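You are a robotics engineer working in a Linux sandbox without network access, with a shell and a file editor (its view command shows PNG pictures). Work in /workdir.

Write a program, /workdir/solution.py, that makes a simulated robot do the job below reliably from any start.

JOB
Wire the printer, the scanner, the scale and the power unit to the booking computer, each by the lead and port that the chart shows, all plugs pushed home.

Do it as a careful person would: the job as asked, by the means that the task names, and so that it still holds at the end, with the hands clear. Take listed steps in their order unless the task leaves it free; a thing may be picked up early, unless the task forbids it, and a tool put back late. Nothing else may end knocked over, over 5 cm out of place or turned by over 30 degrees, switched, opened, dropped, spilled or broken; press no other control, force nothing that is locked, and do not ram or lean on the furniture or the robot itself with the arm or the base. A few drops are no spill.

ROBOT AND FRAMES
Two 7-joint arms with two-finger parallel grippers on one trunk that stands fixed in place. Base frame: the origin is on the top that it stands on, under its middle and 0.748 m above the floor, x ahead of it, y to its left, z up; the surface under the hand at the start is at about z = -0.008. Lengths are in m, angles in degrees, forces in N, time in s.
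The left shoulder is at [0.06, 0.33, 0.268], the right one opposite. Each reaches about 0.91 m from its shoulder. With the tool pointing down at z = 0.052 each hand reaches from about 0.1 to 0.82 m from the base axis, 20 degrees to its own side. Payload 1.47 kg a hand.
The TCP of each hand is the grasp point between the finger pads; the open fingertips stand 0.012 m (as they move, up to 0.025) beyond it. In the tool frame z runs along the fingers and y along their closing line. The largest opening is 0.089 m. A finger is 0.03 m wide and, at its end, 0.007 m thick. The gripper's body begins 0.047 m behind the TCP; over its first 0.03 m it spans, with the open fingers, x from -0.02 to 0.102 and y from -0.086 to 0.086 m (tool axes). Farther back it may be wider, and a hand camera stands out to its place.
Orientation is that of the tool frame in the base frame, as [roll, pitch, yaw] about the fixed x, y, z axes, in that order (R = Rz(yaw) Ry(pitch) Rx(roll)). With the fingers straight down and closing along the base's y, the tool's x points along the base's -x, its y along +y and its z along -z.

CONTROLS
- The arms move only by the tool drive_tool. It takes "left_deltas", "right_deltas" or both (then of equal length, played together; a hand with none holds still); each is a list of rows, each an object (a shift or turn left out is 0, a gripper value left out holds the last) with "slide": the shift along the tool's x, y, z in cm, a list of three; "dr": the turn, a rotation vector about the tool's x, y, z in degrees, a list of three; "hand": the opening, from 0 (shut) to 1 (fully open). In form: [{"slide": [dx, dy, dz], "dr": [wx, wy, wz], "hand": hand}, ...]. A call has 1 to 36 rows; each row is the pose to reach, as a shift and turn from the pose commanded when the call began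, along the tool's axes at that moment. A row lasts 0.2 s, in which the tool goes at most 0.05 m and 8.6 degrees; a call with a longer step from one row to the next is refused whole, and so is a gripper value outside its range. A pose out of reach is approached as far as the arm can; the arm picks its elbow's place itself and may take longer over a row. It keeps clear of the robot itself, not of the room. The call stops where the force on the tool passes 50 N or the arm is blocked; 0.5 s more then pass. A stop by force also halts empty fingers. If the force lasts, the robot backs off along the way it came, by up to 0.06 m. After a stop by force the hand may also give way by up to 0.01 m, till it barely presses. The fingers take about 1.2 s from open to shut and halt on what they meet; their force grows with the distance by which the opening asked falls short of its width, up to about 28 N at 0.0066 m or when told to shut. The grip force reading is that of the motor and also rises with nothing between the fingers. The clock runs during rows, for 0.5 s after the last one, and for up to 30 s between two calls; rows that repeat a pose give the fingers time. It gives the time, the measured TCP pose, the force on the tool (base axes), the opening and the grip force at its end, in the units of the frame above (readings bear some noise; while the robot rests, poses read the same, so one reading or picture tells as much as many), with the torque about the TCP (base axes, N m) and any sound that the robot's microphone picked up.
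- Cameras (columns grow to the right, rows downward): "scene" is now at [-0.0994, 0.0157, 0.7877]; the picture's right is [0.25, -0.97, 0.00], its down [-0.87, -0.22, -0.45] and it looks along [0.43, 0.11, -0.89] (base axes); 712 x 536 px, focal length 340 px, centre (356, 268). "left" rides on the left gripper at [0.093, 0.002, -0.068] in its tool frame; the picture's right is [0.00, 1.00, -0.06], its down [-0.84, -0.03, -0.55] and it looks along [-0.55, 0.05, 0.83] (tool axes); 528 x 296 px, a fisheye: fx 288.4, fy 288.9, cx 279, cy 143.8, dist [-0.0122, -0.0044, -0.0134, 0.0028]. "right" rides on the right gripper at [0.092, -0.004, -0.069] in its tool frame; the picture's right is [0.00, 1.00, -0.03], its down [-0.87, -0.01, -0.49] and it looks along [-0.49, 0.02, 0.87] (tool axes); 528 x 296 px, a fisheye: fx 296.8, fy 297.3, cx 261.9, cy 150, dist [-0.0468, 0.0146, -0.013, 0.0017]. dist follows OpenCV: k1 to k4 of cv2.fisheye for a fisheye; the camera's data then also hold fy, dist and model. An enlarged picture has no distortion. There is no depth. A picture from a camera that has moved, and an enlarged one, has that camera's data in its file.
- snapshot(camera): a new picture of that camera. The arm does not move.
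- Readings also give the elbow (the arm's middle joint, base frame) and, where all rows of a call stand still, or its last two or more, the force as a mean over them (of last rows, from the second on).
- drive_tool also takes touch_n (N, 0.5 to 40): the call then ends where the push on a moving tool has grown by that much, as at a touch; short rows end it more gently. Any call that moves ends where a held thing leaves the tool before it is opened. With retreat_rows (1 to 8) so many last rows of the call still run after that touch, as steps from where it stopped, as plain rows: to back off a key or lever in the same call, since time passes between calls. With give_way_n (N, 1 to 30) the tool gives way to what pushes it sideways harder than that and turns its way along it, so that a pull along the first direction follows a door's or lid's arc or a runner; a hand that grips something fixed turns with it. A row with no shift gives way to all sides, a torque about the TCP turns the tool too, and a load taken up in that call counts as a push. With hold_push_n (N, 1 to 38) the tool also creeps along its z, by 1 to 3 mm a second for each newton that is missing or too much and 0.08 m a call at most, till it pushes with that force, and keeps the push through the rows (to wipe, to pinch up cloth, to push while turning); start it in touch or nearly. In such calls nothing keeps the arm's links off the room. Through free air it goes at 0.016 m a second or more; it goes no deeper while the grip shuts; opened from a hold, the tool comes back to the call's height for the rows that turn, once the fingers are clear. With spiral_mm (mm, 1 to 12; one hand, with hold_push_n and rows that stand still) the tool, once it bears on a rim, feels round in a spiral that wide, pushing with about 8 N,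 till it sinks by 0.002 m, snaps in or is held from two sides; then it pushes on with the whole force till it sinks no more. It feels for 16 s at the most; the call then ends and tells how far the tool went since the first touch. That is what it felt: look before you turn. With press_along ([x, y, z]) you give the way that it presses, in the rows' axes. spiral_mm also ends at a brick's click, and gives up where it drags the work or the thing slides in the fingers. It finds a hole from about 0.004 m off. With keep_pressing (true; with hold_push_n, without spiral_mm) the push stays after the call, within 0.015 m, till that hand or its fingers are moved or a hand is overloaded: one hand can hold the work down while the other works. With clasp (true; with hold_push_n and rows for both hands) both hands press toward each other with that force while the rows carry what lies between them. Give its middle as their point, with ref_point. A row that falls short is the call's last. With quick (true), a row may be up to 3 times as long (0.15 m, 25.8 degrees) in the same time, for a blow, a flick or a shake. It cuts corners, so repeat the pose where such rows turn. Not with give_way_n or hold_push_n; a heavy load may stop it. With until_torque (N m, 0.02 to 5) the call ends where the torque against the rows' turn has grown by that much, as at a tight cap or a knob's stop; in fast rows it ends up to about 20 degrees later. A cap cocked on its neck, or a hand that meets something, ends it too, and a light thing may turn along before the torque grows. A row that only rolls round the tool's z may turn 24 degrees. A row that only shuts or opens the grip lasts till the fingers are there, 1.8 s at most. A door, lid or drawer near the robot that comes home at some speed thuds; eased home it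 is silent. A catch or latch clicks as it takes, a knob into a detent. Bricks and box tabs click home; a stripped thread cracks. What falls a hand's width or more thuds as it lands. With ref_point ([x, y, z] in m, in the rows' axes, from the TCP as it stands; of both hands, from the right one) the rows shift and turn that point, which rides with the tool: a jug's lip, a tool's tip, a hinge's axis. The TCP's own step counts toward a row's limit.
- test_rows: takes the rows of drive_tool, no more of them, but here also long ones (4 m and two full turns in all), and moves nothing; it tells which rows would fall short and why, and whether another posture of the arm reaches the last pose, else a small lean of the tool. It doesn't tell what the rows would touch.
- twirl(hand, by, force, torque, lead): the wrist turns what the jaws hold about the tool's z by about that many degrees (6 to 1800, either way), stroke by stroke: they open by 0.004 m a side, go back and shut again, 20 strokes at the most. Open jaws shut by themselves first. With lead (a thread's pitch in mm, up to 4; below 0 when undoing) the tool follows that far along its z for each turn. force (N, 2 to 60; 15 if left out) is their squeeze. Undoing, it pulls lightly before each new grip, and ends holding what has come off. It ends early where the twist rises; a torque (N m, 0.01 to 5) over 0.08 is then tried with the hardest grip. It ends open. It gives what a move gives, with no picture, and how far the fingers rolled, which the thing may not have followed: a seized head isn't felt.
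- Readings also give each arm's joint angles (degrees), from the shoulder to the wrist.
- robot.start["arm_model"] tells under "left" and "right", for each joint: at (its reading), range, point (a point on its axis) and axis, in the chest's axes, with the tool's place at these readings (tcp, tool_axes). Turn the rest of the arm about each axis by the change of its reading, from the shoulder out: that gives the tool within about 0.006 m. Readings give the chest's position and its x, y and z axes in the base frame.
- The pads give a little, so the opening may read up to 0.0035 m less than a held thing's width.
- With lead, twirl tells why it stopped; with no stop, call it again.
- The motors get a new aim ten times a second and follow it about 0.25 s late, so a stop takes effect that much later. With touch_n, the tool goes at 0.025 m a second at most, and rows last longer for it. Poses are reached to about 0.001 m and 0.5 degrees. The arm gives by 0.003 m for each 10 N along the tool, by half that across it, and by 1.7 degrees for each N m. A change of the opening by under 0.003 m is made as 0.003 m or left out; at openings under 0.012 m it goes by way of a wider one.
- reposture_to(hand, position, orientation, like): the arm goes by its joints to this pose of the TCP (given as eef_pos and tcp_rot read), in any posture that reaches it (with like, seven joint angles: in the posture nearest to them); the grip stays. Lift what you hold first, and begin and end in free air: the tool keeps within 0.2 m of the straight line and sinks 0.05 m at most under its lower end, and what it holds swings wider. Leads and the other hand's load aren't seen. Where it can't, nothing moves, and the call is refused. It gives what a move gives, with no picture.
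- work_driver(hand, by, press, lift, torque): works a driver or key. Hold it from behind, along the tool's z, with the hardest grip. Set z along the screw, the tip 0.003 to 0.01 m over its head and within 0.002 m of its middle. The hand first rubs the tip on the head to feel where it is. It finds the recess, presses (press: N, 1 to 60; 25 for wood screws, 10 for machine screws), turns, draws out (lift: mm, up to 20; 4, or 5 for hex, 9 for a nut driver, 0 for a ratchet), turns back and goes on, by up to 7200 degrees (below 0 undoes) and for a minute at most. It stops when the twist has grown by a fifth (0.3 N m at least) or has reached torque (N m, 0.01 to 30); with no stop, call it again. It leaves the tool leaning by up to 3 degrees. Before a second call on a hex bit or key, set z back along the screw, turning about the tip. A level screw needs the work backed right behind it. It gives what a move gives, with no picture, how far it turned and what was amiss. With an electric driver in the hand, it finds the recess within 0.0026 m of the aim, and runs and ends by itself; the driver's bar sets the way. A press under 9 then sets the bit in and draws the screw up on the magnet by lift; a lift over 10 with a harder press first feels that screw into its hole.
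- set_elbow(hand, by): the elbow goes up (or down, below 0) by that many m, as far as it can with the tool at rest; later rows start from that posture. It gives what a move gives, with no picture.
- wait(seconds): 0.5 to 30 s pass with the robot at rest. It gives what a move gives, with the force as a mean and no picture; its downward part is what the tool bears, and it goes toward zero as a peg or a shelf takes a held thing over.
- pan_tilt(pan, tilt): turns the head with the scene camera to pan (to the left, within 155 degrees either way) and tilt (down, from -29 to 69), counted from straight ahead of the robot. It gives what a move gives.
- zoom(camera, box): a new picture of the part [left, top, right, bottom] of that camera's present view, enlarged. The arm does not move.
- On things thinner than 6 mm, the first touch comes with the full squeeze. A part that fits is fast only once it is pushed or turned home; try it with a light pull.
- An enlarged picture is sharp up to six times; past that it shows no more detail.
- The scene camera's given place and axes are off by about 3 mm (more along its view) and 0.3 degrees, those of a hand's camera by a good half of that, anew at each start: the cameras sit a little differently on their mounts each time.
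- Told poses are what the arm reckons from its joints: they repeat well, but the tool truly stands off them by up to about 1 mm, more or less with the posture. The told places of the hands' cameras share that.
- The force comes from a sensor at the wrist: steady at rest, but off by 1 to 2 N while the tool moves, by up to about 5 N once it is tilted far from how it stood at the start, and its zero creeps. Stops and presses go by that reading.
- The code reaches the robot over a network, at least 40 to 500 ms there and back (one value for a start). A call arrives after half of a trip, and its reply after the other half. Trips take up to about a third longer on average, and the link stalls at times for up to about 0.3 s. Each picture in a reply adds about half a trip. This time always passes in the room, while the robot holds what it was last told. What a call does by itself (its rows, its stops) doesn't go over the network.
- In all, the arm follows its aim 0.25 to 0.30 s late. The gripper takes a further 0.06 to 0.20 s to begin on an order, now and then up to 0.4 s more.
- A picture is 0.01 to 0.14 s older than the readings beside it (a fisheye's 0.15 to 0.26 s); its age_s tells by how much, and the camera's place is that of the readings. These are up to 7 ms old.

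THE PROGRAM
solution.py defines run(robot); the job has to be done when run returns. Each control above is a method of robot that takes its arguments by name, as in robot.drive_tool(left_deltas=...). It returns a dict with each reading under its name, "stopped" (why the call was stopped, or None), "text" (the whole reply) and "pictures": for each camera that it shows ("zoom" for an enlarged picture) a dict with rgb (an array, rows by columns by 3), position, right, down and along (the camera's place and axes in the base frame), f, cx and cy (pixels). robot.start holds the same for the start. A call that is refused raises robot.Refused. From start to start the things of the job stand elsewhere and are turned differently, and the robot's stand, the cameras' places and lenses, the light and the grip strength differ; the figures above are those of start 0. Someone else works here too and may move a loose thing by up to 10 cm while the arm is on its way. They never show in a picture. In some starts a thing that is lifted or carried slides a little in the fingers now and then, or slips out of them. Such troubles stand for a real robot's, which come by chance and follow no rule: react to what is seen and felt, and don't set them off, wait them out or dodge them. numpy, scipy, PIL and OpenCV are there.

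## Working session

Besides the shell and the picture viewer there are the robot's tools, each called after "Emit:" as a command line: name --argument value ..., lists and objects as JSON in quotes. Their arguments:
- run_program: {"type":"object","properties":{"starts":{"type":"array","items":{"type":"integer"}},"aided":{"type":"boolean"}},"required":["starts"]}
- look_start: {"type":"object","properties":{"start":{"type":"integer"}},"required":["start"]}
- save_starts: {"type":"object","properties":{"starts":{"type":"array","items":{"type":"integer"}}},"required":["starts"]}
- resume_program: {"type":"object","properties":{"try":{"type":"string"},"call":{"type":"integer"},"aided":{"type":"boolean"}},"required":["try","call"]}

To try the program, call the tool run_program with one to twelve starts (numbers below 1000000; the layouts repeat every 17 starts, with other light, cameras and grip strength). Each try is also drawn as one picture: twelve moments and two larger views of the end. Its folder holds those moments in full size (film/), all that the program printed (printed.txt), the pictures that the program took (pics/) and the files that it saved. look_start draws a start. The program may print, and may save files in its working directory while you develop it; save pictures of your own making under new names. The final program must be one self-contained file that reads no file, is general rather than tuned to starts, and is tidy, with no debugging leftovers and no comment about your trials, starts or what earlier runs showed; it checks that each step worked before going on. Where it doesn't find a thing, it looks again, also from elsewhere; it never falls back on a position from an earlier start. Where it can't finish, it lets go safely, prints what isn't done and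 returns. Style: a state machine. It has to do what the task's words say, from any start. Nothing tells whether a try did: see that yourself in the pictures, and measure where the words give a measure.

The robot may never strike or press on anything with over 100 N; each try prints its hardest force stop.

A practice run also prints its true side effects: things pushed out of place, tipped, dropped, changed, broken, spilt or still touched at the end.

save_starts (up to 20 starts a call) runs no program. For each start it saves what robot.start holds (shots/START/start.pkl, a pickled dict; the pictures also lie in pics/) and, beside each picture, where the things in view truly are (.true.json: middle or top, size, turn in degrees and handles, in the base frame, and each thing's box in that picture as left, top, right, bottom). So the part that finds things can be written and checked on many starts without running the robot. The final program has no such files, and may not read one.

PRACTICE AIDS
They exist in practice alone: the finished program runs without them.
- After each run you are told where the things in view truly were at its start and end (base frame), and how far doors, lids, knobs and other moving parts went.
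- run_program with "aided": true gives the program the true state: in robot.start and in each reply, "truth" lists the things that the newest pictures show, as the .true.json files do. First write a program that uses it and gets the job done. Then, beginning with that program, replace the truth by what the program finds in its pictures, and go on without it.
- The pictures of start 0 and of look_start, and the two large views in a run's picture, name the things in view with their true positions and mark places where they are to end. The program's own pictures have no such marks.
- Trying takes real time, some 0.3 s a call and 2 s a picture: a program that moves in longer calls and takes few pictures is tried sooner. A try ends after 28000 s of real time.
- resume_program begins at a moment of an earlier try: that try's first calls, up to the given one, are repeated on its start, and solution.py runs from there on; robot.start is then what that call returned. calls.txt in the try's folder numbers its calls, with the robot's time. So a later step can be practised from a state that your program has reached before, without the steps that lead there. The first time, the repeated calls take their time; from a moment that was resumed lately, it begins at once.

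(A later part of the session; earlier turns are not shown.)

```bash
cd /workdir && wc -l src/*.py && cat src/f_job.py
```

```text
    86 src/a_head.py
   447 src/b_vision.py
   264 src/c_arm.py
    64 src/d_cameras.py
    41 src/dbg.py
   358 src/e_desk.py
   584 src/f_job.py
    19 src/t_common.py
    19 src/t_quick.py
  1882 total
# ---------------------------------------------------------------- the job

TRIES = 10
# Where a device is gripped: the TCP's x and z in the device's frame, the hand's turns against it, and the width there.
HOLDS = {"PRINTER": (0.016, 0.118, (-90, 90), 0.063), "SCANNER": (0.031, 0.155, (180, 0), 0.072),
         "POWER UNIT": (0.0, 0.062, (180, 0), 0.080), "SCALE": (0.016, 0.085, (90, -90), 0.070)}
# For each new try at seeing the desk: the swing of the parked arms and the head's extra pan.
VIEWPOINTS = ((0, 0), (-15, -5), (20, 5), (-10, 10), (35, -10))
# Shifts to the side and upward with which a plug is offered to its port.
PROBES = 0.0014 * np.array([(0, 0), (0, 1), (0, -1), (1, 0), (-1, 0), (0, 2), (0, -2), (0, 3)])


class Job:
    """A state machine: each state is a method that returns the next state, and a failed step leads to recover."""

    def __init__(self, robot):
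        self.robot = robot
        self.arms = [Arm(robot, side) for side in ("left", "right")]
        self.cameras = Cameras(robot)
        self.desk = Desk(self.cameras.middle, [arm.linkage.shoulder for arm in self.arms])
        self.arm = self.arms[0]       # the one at work
        self.task = None              # the device or port in hand
        self.plug = None              # where that port's plug lies
        self.close_view = None        # the hand's last look at it
        self.jammed = False           # whether it has to make way for another
        self.misses = 0               # looks that did not find it where it was expected
        self.hold = STRAIGHT          # how the hand has the plug
        self.mouth = None             # the TCP's place with the plug's tip at the port
        self.way_back = []            # poses from a safe place for the held thing to where the hand is
        self.viewpoint = 0
        self.setbacks = 0

    def run(self):
        state = self.survey
        while state:
            STATE(self, state)
            try:
                state = state()
            except (StepFailed, self.robot.Refused) as failure:
                print(f"{state.__name__}: {failure}")
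                self.setbacks += 1
                state = self.recover if self.setbacks < 7 * TRIES else self.finish
            state = state if not ABORT(self, state) else self.finish

    # ------------------------------------------------------------ states: getting to know the desk

    def survey(self):
        """Finds the devices and reads the chart."""
        desk = self.desk
        self.look_from_above(with_chart=True)
        spots = level_grid(np.arange(0.4, 0.7, 0.01), desk.computer.place.origin[1] + np.arange(-0.4, 0.4, 0.01))
        chart = desk.view.best(CHART, spots, np.arange(-18, 19, 6), 0.0)
        if not chart:
            raise StepFailed("the chart is not in sight")
        for name, colour, label in read_chart(desk.view, chart):
            side = int(np.sign(SLOTS[name]))
            outer = Port(desk.devices[name], LEADS[colour], side)
            outer.partner = Port(desk.computer, LEADS[colour], -side, label, partner=outer)
            desk.ports += [outer, outer.partner]
        return self.feel_desk

    def feel_desk(self):
        """Each hand touches a bare spot, which gives the desk's height, and checks its camera there."""
        spots = level_grid(np.arange(0.2, 0.33, 0.01), np.arange(-0.12, 0.13, 0.01))
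        spot = self.desk.barest([Place(spot, 180.0) for spot in spots]).origin
        heights = []
        for arm in self.arms:
            self.begin([[(spot + 0.02 * UP, tool(0))]], arms=[arm])
            arm.move(spot + 0.055 * UP, gap=0.0, rest=2)
            self.cameras.calibrate(arm)
            heights.append(arm.touch(-0.06 * UP)[2] - FINGERTIP)
        TRACE("desk", np.round(heights, 4))
        if np.ptp(heights) > 0.0035:
            raise StepFailed("the hands disagree about the desk's height")
        self.desk.height, self.desk.row = np.mean(heights), self.desk.computer.place
        return self.choose

    def choose(self):
        """Looks at how things stand and takes up the next task."""
        desk = self.desk
        self.look_from_above()
        if state := self.next_device():
            return state
        ports = [port for port in desk.ports if port.device.done and not port.done and port.failures < TRIES]
        if not ports:
            return self.finish
        self.task = next((port for port in ports if port.filled and not port.awkward), None)
        if self.task:
            return self.press_home
        loose = {colour: desk.loose_plugs(desk.view, LEADS[colour]) for colour in {port.lead.colour for port in ports}}
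        found = {port: desk.plug_for(port, loose[port.lead.colour]) for port in ports}
        plugs = {port: place for port, (_, place) in found.items()}
        self.task, self.misses = min(ports, key=lambda port: desk.difficulty(port, plugs)), 0
        score, self.plug = found[self.task]
        TRACE("options", " ".join(f"{p.lead.colour[0]}{p.device.name[0]}{desk.difficulty(p, plugs):.1f}/{found[p][0]:.2f}" for p in ports))
        self.jammed = desk.in_a_jam(self.task, plugs)
        return self.approach_plug if score > SURE else self.search_plug

    # ------------------------------------------------------------ states: standing the devices against the rail

    def lift_device(self):
        """Lifts a device just clear of the desk and sets it down square in front of the rail."""
        device, desk = self.task, self.desk
        x, z, turns, width = HOLDS[device.name]

        def route(degrees):
            return [(place.at(x, 0, z), tool(place.heading + degrees)) for place in desk.way_to_slot(device)]

        turns = [degrees for degrees in turns if desk.clearance(route(degrees)[-1], FULL_OPENING, device) > 0.0] or turns
        degrees = turns[self.begin([route(degrees) for degrees in turns], TRAVEL_HEIGHT)]
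        arm = self.arm
        self.look_at_device()
        (grasp, axes), *carry, end = route(degrees)
        arm.move((*grasp[:2], TRAVEL_HEIGHT), axes)
        arm.settle(grasp + 0.04 * UP, axes)
        arm.move(grasp, touch_n=8)
        arm.grip(0.0)
        if abs(arm.gap - width + 0.001) > 0.005:
            raise StepFailed(f"the {device.name} is not in the fingers")
        self.carry([(grasp, axes)] + carry, step=0.01, turn_step=4.0)
        self.way_back = [end]
        self.put_down(FULL_OPENING)
        device.place = desk.way_to_slot(device)[-1]
        return self.seat_device

    def seat_device(self):
        """Pushes a device back till it bears on the rail. That also tells just where its front is."""
        device, desk, place = self.task, self.desk, self.task.place
        middle = (PORT_PITCH / 2 if device is desk.computer else 0.029) * any(port.filled and not port.offset for port in desk.ports_of(device))
        offsets = [middle] + [-1.5 * PORT_PITCH, 1.5 * PORT_PITCH] * (device is desk.computer)
        self.begin([[(place.at(-0.04, 0, 0.25), tool(place.heading))]
                    + [(place.at(FRONT - 0.04, y, 0.05), tool(place.heading, 10)) for y in offsets]], TRAVEL_HEIGHT)
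        self.look_at_device()
        if desk.far_from_slot(device):
            raise StepFailed(f"the {device.name} is not in front of its place")
        points = []
        for y in offsets:
            points.append(self.press_front(device.place.moved(FRONT, y, 0.027)))
            if device is desk.computer and device.place.local(points[0])[0] > FRONT + 0.025:
                device.failures += 1
                return self.choose
        place = Place(device.place.origin, bearing(points[2] - points[1]) - 90 if device is desk.computer else desk.row.heading)
        device.place = place.moved(place.local(points[-1])[0] - FRONT)
        if device is desk.computer:
            desk.row = device.place
        TRACE("seated", device.name, (desk.row.local(device.place.origin) * 1000).round(1), round(place.heading, 2))
        if abs(desk.row.local(device.place.origin)[0]) > 0.005:
            raise StepFailed(f"the {device.name} does not stand against the rail")
        return self.find_ports

    def find_ports(self):
        """Finds the ports on a seated device and reads the computer's labels."""
        device, place, ports = self.task, self.task.place, self.desk.ports_of(self.task)
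        self.arm.move(place.at(FRONT - 0.055, 0, 0.165), tool(place.heading), gap=FULL_OPENING, rest=3)
        view = self.cameras.close_up(self.arm, place.at(FRONT, 0, PORT_HEIGHT), 296)
        if device is self.desk.computer and not any(port.pushed for port in ports):
            offsets = PORT_PITCH * np.arange(2, -3, -1)
            patches = [view.flatten(place.at(FRONT, y, 0.053), -place.axes[:, 1], UP, 0.06, 0.02, 0.0004) for y in offsets]
            labels = read_words(patches, PORT_NAMES, range(15, 25))
            for port in ports:
                port.offset = offsets[labels.index(port.label)]
        if port := min((port for port in ports if not port.filled), key=lambda port: abs(port.offset), default=None):
            device.place = place.moved(y=find_port(view, port.place, port.lead, (0.015, 0.006))[1])
        device.done = True
        return self.next_device() or self.choose

    # ------------------------------------------------------------ states: getting at a plug

    def search_plug(self):
        """Looks with a hand's camera for a plug that is not plainly in sight: where it may be, and where its cord leads."""
        port, desk, hint = self.task, self.desk, self.plug
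        other_end = desk.plug_for(port.partner, desk.loose_plugs(desk.view, port.lead))[1]
        start = (port.partner.place if port.partner.filled or not other_end else other_end).at(-0.05)
        clues = ([hint] if hint else []) + desk.cord_from(start, port.lead)[-1:]
        looks = [place.origin[1] for place in clues] + list(start[1] + port.side * np.array([0.36, 0.12, -0.12]))
        while looks:
            y, looks = looks[0], [other for other in looks if abs(other - looks[0]) > 0.1]
            with suppress(StepFailed):
                self.begin([[(np.array([0.3, y - 0.06 * side, TRAVEL_HEIGHT]), tool(90 * side))] for side in (1, -1)], TRAVEL_HEIGHT)
                view = self.cameras.close_up(self.arm)
                found = desk.loose_plugs(view, port.lead)
                SAVE("search", view, port.lead.colour); TRACE("search", round(y, 2), [(round(s, 2), p.origin[:2].round(2).tolist()) for s, p in found])
                self.plug = desk.plug_for(port, [(score, place) for score, place in found
                                                 if score > SURE or any(clue.distance(place.origin) < 0.04 for clue in clues)])[1]
                if self.plug:
                    return self.approach_plug
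        self.plug = None
        return self.reel_in

    def approach_plug(self):
        """Goes over the plug, looks at it closely and decides whether it can go straight to its port."""
        port, desk = self.task, self.desk
        if port.awkward or desk.trapped(port, self.plug) and port.failures < TRIES / 2:
            return self.reel_in
        if self.jammed or port.kinked or not desk.has_room(self.plug, port.lead):
            return self.shift_plug
        try:
            self.begin([[STRAIGHT.at(place) for place in port.way(self.plug) + [port.place.moved(0.015)]]])
        except StepFailed:
            return self.shift_plug
        return self.look_at_plug() or (self.fetch_plug if desk.has_room(self.plug, port.lead) else self.shift_plug)

    def shift_plug(self):
        """Takes a plug in whatever way the hand gets at it and lays it in the open near its port."""
        port, desk = self.task, self.desk
        rest = desk.resting_place(port)
        goals = [rest.moved(degrees=share * (port.turn_from(self.plug) - port.turn_from(rest))) for share in (0.0, 0.5, 1.0)]
        if port.kinked and port.side * port.turn_from(self.plug) < 140:
            goals = desk.unbending_places(port, self.plug) or goals
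        port.kinked = False
        options = list(itertools.product(goals, desk.holds_for(self.plug, port.lead)))
        try:
            goal, hold = options[self.begin([[hold.at(place) for place in port.way(self.plug, goal)] for goal, hold in options])]
        except StepFailed:
            return self.reel_in
        if state := self.look_at_plug():
            return state
        hold = next((other for other in desk.holds_for(self.plug, port.lead) if other.degrees == hold.degrees), None)
        TRACE("hold", round(desk.depth(self.plug) * 1000), hold and (hold.degrees, round(hold.tilt)), "jam" * int(self.jammed), (port.place.local(goal.origin)[:2] * 1000).round(), round(goal.heading))
        if not hold:
            return self.reel_in
        self.way_back = [self.carry_plug(port.way(self.pick(hold), goal))]
        self.put_down(port.lead.opening)
        port.failures, port.shifted = port.failures + 0.5, True
        return self.choose

    def reel_in(self):
        """Pulls on the cord till a plug that is out of sight, out of reach or under another lead lies in the open."""
        port, desk, lead = self.task, self.desk, self.task.lead
        port.failures, port.awkward = port.failures + 0.5, False
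        options = [(piece, shift, degrees) for piece, shift in desk.pulls(port, self.plug) for degrees in (0, 180)
                   if desk.clearance(Hold(degrees).at(piece), CORD_OPENING) > 0.006][:4]
        if not options:
            raise StepFailed(f"neither the {lead.colour} plug nor its cord can be got at")

        def route(piece, shift, degrees):
            position, axes = Hold(degrees, tips=0.0005).at(piece)
            return [(position + step, axes) for step in (0.0, 0.016 * UP, shift + 0.016 * UP, shift + 0.005 * UP)]

        piece, shift, degrees = options[self.begin([route(*option) for option in options])]
        arm, across = self.arm, piece.world(level_grid([0.0], np.arange(-0.025, 0.025, 0.0005)))
        view = self.cameras.close_up(arm, piece.origin)
        SAVE("cord", view, lead.colour, piece.origin, piece.heading); TRACE("reel", piece.origin.round(3), shift.round(3))
        piece = next(view.candidates(lead.cord, across, piece.heading + np.arange(-18, 19, 3), 1, 0.3), None)
        if not piece:
            raise StepFailed(f"the {lead.colour} cord is no longer there")
        *poses, end = route(piece, shift, degrees)
        self.come_down(*poses[0], CORD_OPENING)
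        arm.grip(0.0)
        TRACE("cord gap", arm.gap)
        if not 0.001 < arm.gap < CORD:
            raise StepFailed("the cord is not in the fingers by itself")
        self.carry(poses, step=0.005, touch_n=5)
        self.way_back = [end]
        self.put_down(CORD_OPENING)
        return self.choose
< truncated lines 268-323 >
...       TRACE("neck", self.arm.gap)
        self.mouth = Place(self.arm.position, port.place.heading).moved(-lead.tip)
        if self.arm.gap < 0.001 or not self.press_in(self.mouth):
            raise StepFailed("there is no plug in the port")
        port.pushed = True
        return self.release_plug

    def release_plug(self):
        """Eases the push and lets go. The next overview shows whether the plug has stayed in."""
        arm, forward = self.arm, self.mouth.axes[:, 0]
        self.task.awkward, self.way_back = False, []
        arm.move(*arm.pose, rest=2)
        arm.grip(self.task.lead.opening)
        arm.move(arm.aim[0] + 0.03 * UP - 0.004 * forward, step=0.01)
        return self.choose

    # ------------------------------------------------------------ states: setbacks and the end

    def recover(self):
        """Puts down what is held, and goes on with a new look at the desk."""
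        if self.task:
            self.task.failures += 1
        else:
            self.viewpoint += 1
        if self.way_back:
            self.put_down(self.arm.gap + 0.012)
        elif self.arm.gap > 0.001:
            self.let_go(self.arm.gap + 0.012)
        if self.setbacks > 6 * TRIES:
            return self.finish
        return self.choose if self.desk.row else self.feel_desk if self.desk.ports else self.survey

    def finish(self):
        """Takes the hands away and tells what is not done."""
        for arm in self.arms:
            try:
                arm.park()
            except (StepFailed, self.robot.Refused) as failure:
                print(f"The {arm.side} arm is not parked: {failure}")
        ports = self.desk.ports
        undone = [f"the {port.lead.colour} lead at the {port.device.name}" for port in ports if not port.done]
        print("All plugs are home." if ports and not undone else f"Not done: {', '.join(undone) or 'all the wiring'}.")

    # ------------------------------------------------------------ looking

    def look_from_above(self, with_chart=False):
        """Parks the arms and takes a picture of the whole desk."""
        self.task = self.desk.view = None
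        for arm in sorted(self.arms, key=lambda arm: arm is not self.arm):
            self.park(arm)
        if self.viewpoint:
            pan, tilt = self.robot.start["head pan, tilt"]
            self.robot.pan_tilt(pan=pan + VIEWPOINTS[self.viewpoint % len(VIEWPOINTS)][1], tilt=tilt)
        self.desk.update(self.cameras.overview(with_chart))

    def look_at_device(self):
        """Finds the device anew from above, and makes sure that it does not rather stand somewhere else."""
        device, guess, steps = self.task, self.task.place, np.arange(-0.1, 0.101, 0.01)
        view = self.cameras.close_up(self.arm)
        found = view.find(device.shape, guess.world(level_grid(steps, steps)), guess.heading + np.arange(-24, 25, 12), guess=guess)
        score, place = max(found, key=lambda item: item[0] * (1.5 if guess.distance(item[1].origin) < 0.03 else 1.0))
        SAVE("device", view, device.name, device.place.origin, device.place.heading)
        if score < 0.08 or guess.distance(place.origin) > 0.03:
            raise StepFailed(f"the {device.name} is no longer there")
        device.place, _ = view.edge_fit(device.shape, place, 0.001, 0.001)
        TRACE("look", (guess.local(device.place.origin)[:2] * 1000).round(1), round(device.place.heading - guess.heading, 1))

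    def look_at_plug(self):
        """Finds the plug anew from just above. Gives the state to go on with if it does not lie as expected."""
        port, expected = self.task, self.plug
        view = self.close_view = self.cameras.close_up(self.arm, expected.origin)
        found = [(score, place) for score, place in self.desk.loose_plugs(view, port.lead)
                 if score > SURE or expected.distance(place.origin) < 0.02]
        SAVE("plug", view, port.lead.colour, self.plug.origin, self.plug.heading)
        self.plug = min((place for _, place in found), key=lambda place: expected.distance(place.origin), default=None)
        if self.plug:
            self.plug, _ = view.edge_fit(port.lead.plug, self.plug, 0.0021, 0.0007)
            TRACE("plug", round(found[0][0], 2), (expected.local(self.plug.origin)[:2] * 1000).round(), round(wrap(self.plug.heading - expected.heading)), TRUTH(self))
            if expected.distance(self.plug.origin) < 0.03 and abs(wrap(self.plug.heading - expected.heading)) < 20:
                return None
        self.misses += 1
        return self.reel_in if self.misses > 2 else self.approach_plug if self.plug else self.search_plug

    # ------------------------------------------------------------ handling

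    def next_device(self):
        """Takes up a device that does not stand against the rail yet, if there is one, and gives the state for it."""
        for device in self.desk.devices.values():
            if not device.done and device.failures < TRIES:
                self.task = device
                return self.lift_device if self.desk.far_from_slot(device) else self.seat_device
        return None

    def park(self, arm):
        """Where the work lies far to an arm's own side, that arm swings out to keep the chart in sight."""
        aside = np.clip(100 * self.cameras.middle * np.sign(arm.linkage.shoulder[1]) - 10, 0, 30)
        arm.park(VIEWPOINTS[self.viewpoint % len(VIEWPOINTS)][0] - aside)

    def begin(self, routes, height=LOOKING_HEIGHT, arms=None):
        """Brings the arm that follows one of the routes most easily over its start. Tells which route it is."""
        routes = [[(np.array([*route[0][0][:2], height]), route[0][1])] + route for route in routes]
        other = dict(zip(self.arms, self.arms[::-1]))

        def crowds(arm, route):
            return min(np.hypot(*(position - other[arm].linkage.shoulder)[:2]) for position, _ in route) < 0.28

        options = [(strain + 2 * crowds(arm, route) + 0.2 * index, index, arm, angles) for index, route in enumerate(routes)
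                   for arm in arms or self.arms for strain, angles in arm.linkage.starts([arm.over(*route[0])] + route)]
        for strain, index, arm, angles in sorted(options, key=lambda option: option[0])[:6]:
            if crowds(arm, routes[index]):
                other[arm].park(-60)
            else:
                self.park(other[arm])
            self.arm = arm
            TRACE("begin", arm.side, index, round(strain, 2), angles.round())
            if arm.take_posture(angles) and arm.can_follow(routes[index]):
                arm.move(*routes[index][0], gap=FULL_OPENING * (1 if height > LOOKING_HEIGHT else 0.5), rest=3)
                return index
        raise StepFailed("neither arm gets there")

    def press_front(self, front):
        """Pushes on a device's front with the fingertips till it gives no more. Gives the point where they are then."""
        arm, forward = self.arm, front.axes[:, 0]
        axes, corner = tool(front.heading, 10), np.array([-FINGER_HALF_WIDTH, 0.0, FINGERTIP])
        start = front.at(-0.018) - axes @ corner
        arm.move((*start[:2], min(arm.aim[0][2], 0.2)), axes, gap=0.0)
        arm.move(start + 0.03 * UP)
        arm.move(start, touch_n=8, rest=2)
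        free = arm.force
        if arm.drive(start + 0.06 * forward, touch_n=5):
            raise StepFailed("the device's front is not there")
        log = []
        for _ in range(60):
            point, force = arm.position + arm.pose[1] @ corner, (arm.force - free) @ front.axes
            in_line = self.desk.computer.done and self.desk.row.local(point)[0] > FRONT - 0.001
            log.append(f"{front.local(point)[0] * 1000:.1f}:{-force[0]:.0f}/{force[1]:.0f}/{force[2]:.0f}")
            if -force[0] > (23 if in_line else 32) and (in_line or np.hypot(*force[1:]) < 4):
                TRACE("press", " ".join(log))
                arm.move(arm.position - 0.018 * forward, axes)
                arm.move(arm.aim[0] + 0.06 * UP)
                return point
            arm.drive(arm.aim[0] + front.axes @ (np.interp(-force[0], (20, 32, 33), (0.003, 0.0015, 0)), *0.0002 * force[1:]), step=0.0015)
        raise StepFailed("the device does not come to bear on the rail")

    def come_down(self, position, axes, gap):
        """Lowers the open fingers to a pose on the desk, or till they meet something."""
        arm = self.arm
        arm.move((*position[:2], arm.aim[0][2]), axes, gap=gap)
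        arm.move(position + 0.06 * UP)
        arm.move(position + 0.02 * UP, touch_n=8)
        arm.settle(position + 0.02 * UP, axes)
        arm.drive(arm.aim[0] - 0.02 * UP, step=0.003, touch_n=4)

    def pick(self, hold):
        """Grips the plug where it lies. Gives the place from which it can be lifted without another lead.

        The fingers come down where no lead is and sweep along to the plug. Failing that, they stay above the leads.
        """
        arm, port, lead, forward = self.arm, self.task, self.task.lead, self.plug.axes[:, 0]
        port.awkward = True
        landing = self.desk.landing(self.close_view, self.plug, lead, hold)
        if not landing:
            hold = replace(hold, tips=max(hold.tips, CORD + 0.0005))
        ahead, gap = landing or (0.0, lead.opening)
        self.come_down(*hold.at(self.plug.moved(ahead)), gap)
        if gap < lead.opening:
            arm.grip(lead.opening)
        if ahead:
            position = arm.aim[0] - ahead * forward
            arm.move(position - 0.006 * np.sign(ahead) * forward, touch_n=10)
            arm.move(position, rest=2)
        self.hold = replace(hold, tips=hold.tips + (arm.position - hold.at(self.plug)[0])[2])
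        TRACE("ahead", landing and (ahead and round(ahead * 1000)), "tips", round(self.hold.tips * 1000, 1))
        if self.hold.tips > max(lead.height - 0.0045, hold.tips + 0.002):
            raise StepFailed("the fingers do not get down beside the plug")
        arm.grip(0.0)
        SAVE("held", self.cameras.close_up(arm, self.plug.at(0.0, 0, 0.006), 200), arm.pose, lead.colour, self.hold.tips + FINGERTIP)
        port.awkward = arm.gap > CORD
        self.check_grip()
        return self.plug.moved(ahead - 0.012) if ahead < 0 else self.plug

    def square_grip(self):
        """A bent cord may roll its plug onto an edge or a side. Held high up and pressed on the desk, it turns in the fingers."""
        arm, lead = self.arm, self.task.lead
        tips = 0.003 + lead.width * np.sin(np.radians(lead.roll(arm.gap)))
        arm.grip(lead.opening)
        arm.move(*Hold(tips=min(tips, lead.height - 0.0042)).at(self.plug), rest=2)
        arm.grip(0.0)
        self.press_flat()

    def press_flat(self):
        arm, free = self.arm, self.arm.force
        log = []
        for _ in range(15):
            log.append(f"{(arm.position - self.plug.origin)[2] * 1000 - 25:.1f}:{(arm.force - free)[2]:.0f}:{arm.gap * 1000:.1f}")
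            if (arm.force - free)[2] > (5 if self.holds_squarely(0.0004) else 30):
                break
            arm.drive(arm.aim[0] - 0.0015 * UP)
        TRACE("flat", " ".join(log))
        self.hold = Hold(tips=(arm.position - self.plug.origin)[2] - FINGERTIP)
        arm.move(arm.position + 0.003 * UP, arm.aim[1])

    def holds_squarely(self, slack):
        return abs(self.arm.gap - self.task.lead.width) < slack

    def check_grip(self):
        lead = self.task.lead
        TRACE("gap", self.arm.gap) if abs(self.arm.gap - self.task.lead.width) > 0.0005 else None
        if not lead.height - 0.002 < self.arm.gap < lead.diagonal + 0.0006:
            raise StepFailed("the plug is not in the fingers by itself")

    def carry_plug(self, way):
        """Takes the plug along its way, but for the last pose, which it gives. It stops if another lead is caught."""
        *poses, end = [self.hold.at(place) for place in way]
        self.arm.move(*poses[0], step=0.01, turn_step=6.0)
        self.carry(poses, step=0.005, turn_step=6.0, touch_n=4)
        self.task.awkward = False
        self.check_grip()
        return end

    def carry(self, poses, **pace):
        """Goes on from the first of the poses through the others."""
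        self.way_back = poses[:1]
        for pose in poses[1:]:
            self.arm.move(*pose, **pace)
            log = self.arm.force if len(self.way_back) < 2 else log; TRACE("DRAG", len(self.way_back), (self.arm.force - log).round(1)) if np.linalg.norm(self.arm.force - log) > 1.5 and isinstance(self.task, Port) else None
            self.way_back.append(pose)

    def press_in(self, mouth):
        """Pushes the plug in, giving way to the sides, and the harder the deeper it gets. Tells whether it went in."""
        arm, port, axes = self.arm, self.task, tool(mouth.heading)
        free, moving, port.pushed = arm.force, True, False
        log = []
        for _ in range(45):
            force, advance = (arm.force - free) @ mouth.axes, mouth.local(arm.position)[0]
            port.pushed = port.pushed or "snap" in arm.reply["text"] or "click" in arm.reply["text"]
            log.append(f"{advance * 1000:.1f}:{-force[0]:.0f}{'*' * int(port.pushed)}"); PUSHLOG(self, mouth, force)
            if advance > port.lead.tip + 0.016:
                break
            if not moving or -force[0] > (18 if port.pushed else np.interp(advance, (0.0005, 0.0045), (9, 40))):
                TRACE("blocked" if advance < 0.0045 else "push", " ".join(log), (mouth.local(arm.position)[1:] * 1000).round(1))
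                if port.pushed or advance > port.lead.tip - 0.003:
                    return True
                break
            straighten = rotation_matrix(0.7 * rotation_vector(axes @ arm.pose[1].T))
            moving = arm.drive(arm.aim[0] + mouth.axes @ (0.0015, 0.0003 * force[1], 0.0002 * force[2]), straighten @ arm.aim[1], rest=2)
        arm.move(mouth.at(-0.002, *mouth.local(arm.position)[1:]), axes, step=0.003)
        return False

    def put_down(self, opening):
        """Takes what is held along the way back, lets go of it on the desk and lifts the hand off."""
        arm, ((position, axes), *between), self.way_back = self.arm, self.way_back, []
        for pose in reversed(between):
            if arm.gap < 0.001:
                return
            arm.drive(*pose, step=0.01, turn_step=5.0)
        arm.drive(position - 0.001 * UP, axes, step=0.003, touch_n=10)
        self.let_go(opening)

    def let_go(self, opening):
        """Opens the fingers and lifts them off. Above the cords they open wider, so that a springy lead does not stay between them."""
        arm = self.arm
        arm.grip(opening)
        arm.drive(arm.aim[0] + 0.006 * UP)
        for gap in (0.06, 0.05, 0.04):
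            if gap > opening and self.desk.clearance(arm.aim, gap) > 0.004:
                arm.drive(arm.aim[0] + gap / 2 * abs(arm.aim[1][2, 1]) * UP, gap=gap, rest=3)
                break
        arm.drive(arm.aim[0] + 0.03 * UP, step=0.01)


def run(robot):
    Job(robot).run()
```

```bash
cd /workdir && sed -n 262,330p src/f_job.py; cat src/a_head.py src/dbg.py
```

```text
        if self.arm.gap > lead.width and not lead.round_port:
            self.square_grip()
        if not (lead.round_port or self.holds_squarely(0.002)):
            port.kinked, port.awkward = True, False
            raise StepFailed("the cord has rolled the plug over")
        end = self.carry_plug(way)
        rest = self.desk.resting_place(port)
        rest.heading = np.clip(rest.heading, *sorted((way[0].heading, way[-1].heading)))
        self.way_back = [self.hold.at(place) for place in (rest, rest.moved(z=CARRYING_HEIGHT), way[-3])]
        if not (lead.round_port or self.holds_squarely(0.001)):
            raise StepFailed("the plug is not squarely in the fingers")
        self.arm.move(*end, touch_n=6)
        self.arm.settle(*end)
        return self.aim_plug

    # ------------------------------------------------------------ states: plugging in

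    def aim_plug(self):
        """Touches the front with the plug's tip, which tells how far it stands out, and finds the port above it."""
        place, lead, arm = self.task.place, self.task.lead, self.arm
        touching = arm.touch(0.026 * place.axes[:, 0])
        stands_out = -place.local(touching)[0] - lead.tip - FINGER_HALF_WIDTH
        arm.settle(touching - 0.0015 * place.axes[:, 0], tool(place.heading))
        view = self.cameras.close_up(arm, place.at(-0.01, 0, -0.012), 130)
        SAVE("aim", view, arm.pose, place.origin, place.heading, lead.colour, touching, self.hold.tips + FINGERTIP, arm.reply.get("truth"))
        TRACE("out", round(stands_out * 1000, 1))
        if not 0.0005 < stands_out < 0.013:
            raise StepFailed("the plug's tip does not meet the front where it should")
        shift = find_port(view, place, lead, (0.007, 0.005)) if view.shows(place.at(z=0.002)) else np.zeros(3)
        height = arm.gap if lead.round_port else lead.height
        self.mouth = place.moved(place.local(touching)[0], shift[1], FINGERTIP + self.hold.tips - height / 2)
        return self.push_plug

    def push_plug(self):
        """Pushes the plug in. Where its tip meets the rim, it tries again a little to one side."""
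        for y, z in PROBES:
            self.arm.settle(self.mouth.at(-0.002, y, z), tool(self.mouth.heading), step=0.005)
            if self.press_in(self.mouth.moved(0, y, z)):
                TRACE("in at", y, z)
                return self.release_plug
        raise StepFailed("the plug does not go into its port")

    def press_home(self):
        """Pushes a plug that sits in its port but was not heard to snap in. The fingers take it by the neck, behind its body."""
        port, lead = self.task, self.task.lead
        port.awkward = True
        position, axes = STRAIGHT.at(port.place.moved(-BODY - FINGER_HALF_WIDTH - 0.002, 0.0, -lead.height / 2))
        self.begin([[(position, axes), STRAIGHT.at(port.place)]])
        self.come_down(position, axes, lead.opening)
        self.arm.grip(0.0)
        TRACE("neck", self.arm.gap)
        self.mouth = Place(self.arm.position, port.place.heading).moved(-lead.tip)
        if self.arm.gap < 0.001 or not self.press_in(self.mouth):
            raise StepFailed("there is no plug in the port")
        port.pushed = True
        return self.release_plug

    def release_plug(self):
        """Eases the push and lets go. The next overview shows whether the plug has stayed in."""
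        arm, forward = self.arm, self.mouth.axes[:, 0]
        self.task.awkward, self.way_back = False, []
        arm.move(*arm.pose, rest=2)
        arm.grip(self.task.lead.opening)
        arm.move(arm.aim[0] + 0.03 * UP - 0.004 * forward, step=0.01)
        return self.choose

    # ------------------------------------------------------------ states: setbacks and the end

    def recover(self):
"""Wires the printer, scanner, scale and power unit to the booking computer as the chart shows."""
import itertools
from contextlib import suppress
from dataclasses import dataclass, replace
from functools import cached_property, lru_cache

import cv2
import numpy as np
from PIL import Image, ImageDraw, ImageFont
from scipy.optimize import linear_sum_assignment, minimize
from scipy.sparse.csgraph import dijkstra, minimum_spanning_tree
from scipy.spatial.transform import Rotation

# ---------------------------------------------------------------- geometry

UP = np.array([0.0, 0.0, 1.0])
FINGERS_DOWN = np.diag([-1.0, 1.0, -1.0])


class StepFailed(Exception):
    """A step did not have the effect that it should have."""


def turn(axis, degrees):
    c, s = np.cos(np.radians(degrees)), np.sin(np.radians(degrees))
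    i, j = {"x": (1, 2), "y": (2, 0), "z": (0, 1)}[axis]
    matrix = np.eye(3)
    matrix[i, i], matrix[i, j], matrix[j, i], matrix[j, j] = c, -s, s, c
    return matrix


def tool(heading, lean=0.0):
    """Tool axes with the fingers down and the hand's camera looking along the heading."""
    return turn("z", heading) @ turn("y", -lean) @ FINGERS_DOWN


def wrap(degrees):
    return (degrees + 180.0) % 360.0 - 180.0


def bearing(vector):
    return float(np.degrees(np.arctan2(vector[1], vector[0])))


def rotation_vector(matrix):
    return Rotation.from_matrix(matrix).as_rotvec(degrees=True)


def rotation_matrix(vector):
    return Rotation.from_rotvec(vector, degrees=True).as_matrix()


def poses_between(start, goal, step, turn_step):
    """Evenly spaced (position, axes) pairs after start, up to and with goal."""
    twist = rotation_vector(start[1].T @ goal[1])
    shift = goal[0] - start[0]
    count = int(np.ceil(max(np.linalg.norm(shift) / step, np.linalg.norm(twist) / turn_step, 1)))
    return [(start[0] + shift * k / count, start[1] @ rotation_matrix(twist * k / count))
            for k in range(1, count + 1)]


@dataclass(eq=False)
class Place:
    """A level frame: x runs along the heading and y to its left."""
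    origin: np.ndarray
    heading: float

    @property
    def axes(self):
        return turn("z", self.heading)

    def at(self, x=0.0, y=0.0, z=0.0):
        return self.origin + self.axes @ (x, y, z)

    def world(self, points):
        return self.origin + np.asarray(points) @ self.axes.T

    def local(self, points):
        return (np.asarray(points) - self.origin) @ self.axes

    def distance(self, point):
        return float(np.hypot(*(point - self.origin)[:2]))

    def moved(self, x=0.0, y=0.0, z=0.0, degrees=0.0):
        return Place(self.at(x, y, z), self.heading + degrees)

import pickle, time
VERBOSE = False
LOGF = open('log.txt', 'w'); COUNT = [0]; JOB = [None]; LAST = {}
np.set_printoptions(suppress=True, legacy='1.25')
def TRACE(*a): LOGF.write('   ' + ' '.join(map(str, a)) + '\n'); LOGF.flush()
_print = print
def print(*a):
    TRACE('!!!', *a); j = JOB[0]; t = j.task
    _print(COUNT[0], (t.name if isinstance(t, Device) else t.lead.colour + '>' + t.device.name) if t else '', *[str(x)[:130] for x in a])
class Spy:
    def __init__(s, r):
        s.r = r; s.start = dict(r.start); s.Refused = r.Refused
        if len(s.start['pictures']) < 3: s.start['pictures'] = {c: r.snapshot(camera=c)['pictures'][c] for c in ('scene', 'left', 'right')}
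    def __getattr__(s, n):
        def f(**k):
            COUNT[0] += 1; out = getattr(s.r, n)(**k); LAST.update(out)
            if 'heard' in out['text'] and 'snap' not in out['text']: TRACE('HEARD', [l for l in out['text'].split('\n') if 'heard' in l])
            return out
        return f
def STATE(job, state):
    JOB[0] = job; t = job.task
    LOGF.write(f"{COUNT[0]} t{LAST.get('time_s', 0):.0f} {state.__name__} {(t.name if isinstance(t, Device) else t.lead.colour + '>' + t.device.name) if t and state.__name__ != 'choose' else ''}\n")
PUSHF = open('push.txt', 'w')
def PUSHLOG(job, mouth, force):
    a = job.arm; PUSHF.write(f"{COUNT[0]} {(mouth.local(a.position)*1e3).round(1)} F{force.round(1)} M{(a.read('moment')@mouth.axes).round(2)} r{(rotation_vector(a.pose[1]@tool(mouth.heading).T)@mouth.axes).round(1)}\n"); PUSHF.flush()
def ABORT(job, state): return state and state.__name__ == 'choose' and (job.setbacks > 10 or COUNT[0] > 1400)
def SAVE(name, view, *extra):
    pickle.dump((view.picture, view.desk_colour, view.balance, extra, LAST.get('truth')), open(f'{COUNT[0]:04d}_{name}.pkl', 'wb'))
def TRUTH(job):
    c = [t for t in LAST.get('truth') or [] if t['name'] == job.task.lead.colour.lower() + ' plug']
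    if not c: return ''
    t = min(c, key=lambda t: np.linalg.norm(job.plug.origin - t['centre']))
    e = job.plug.local(t['centre']) * 1000 - ((job.task.lead.tip * 1000 - 10) / 2, 0, job.task.lead.height * 500 + 1); a = wrap(t['yaw'] + 90 - job.plug.heading)
    return f"T{e.round(1)} {a:.1f} {t.get('tilt')}" if np.abs(e).max() > 2.5 or abs(a) > 3 else ''
def DEBUG(arm, goal):
    r = arm.reply
    ex = [l for l in r['text'].split('\n') if not l.startswith(('left_','right_','chest','head','time','left joints','right joints','stops so far')) and l != r['stopped'] and 'snap' not in l]
    if VERBOSE or ex or (r['stopped'] and 'as much as was asked' not in r['stopped']):
        TRACE(' ', COUNT[0], arm.side[0], np.round(goal[0]*1000,1).tolist(), 'e', np.round((arm.position-goal[0])*1000,1).tolist(), 'F', arm.force.tolist(), arm.gap, (r['stopped'] or '')[:100], ex or '')
```

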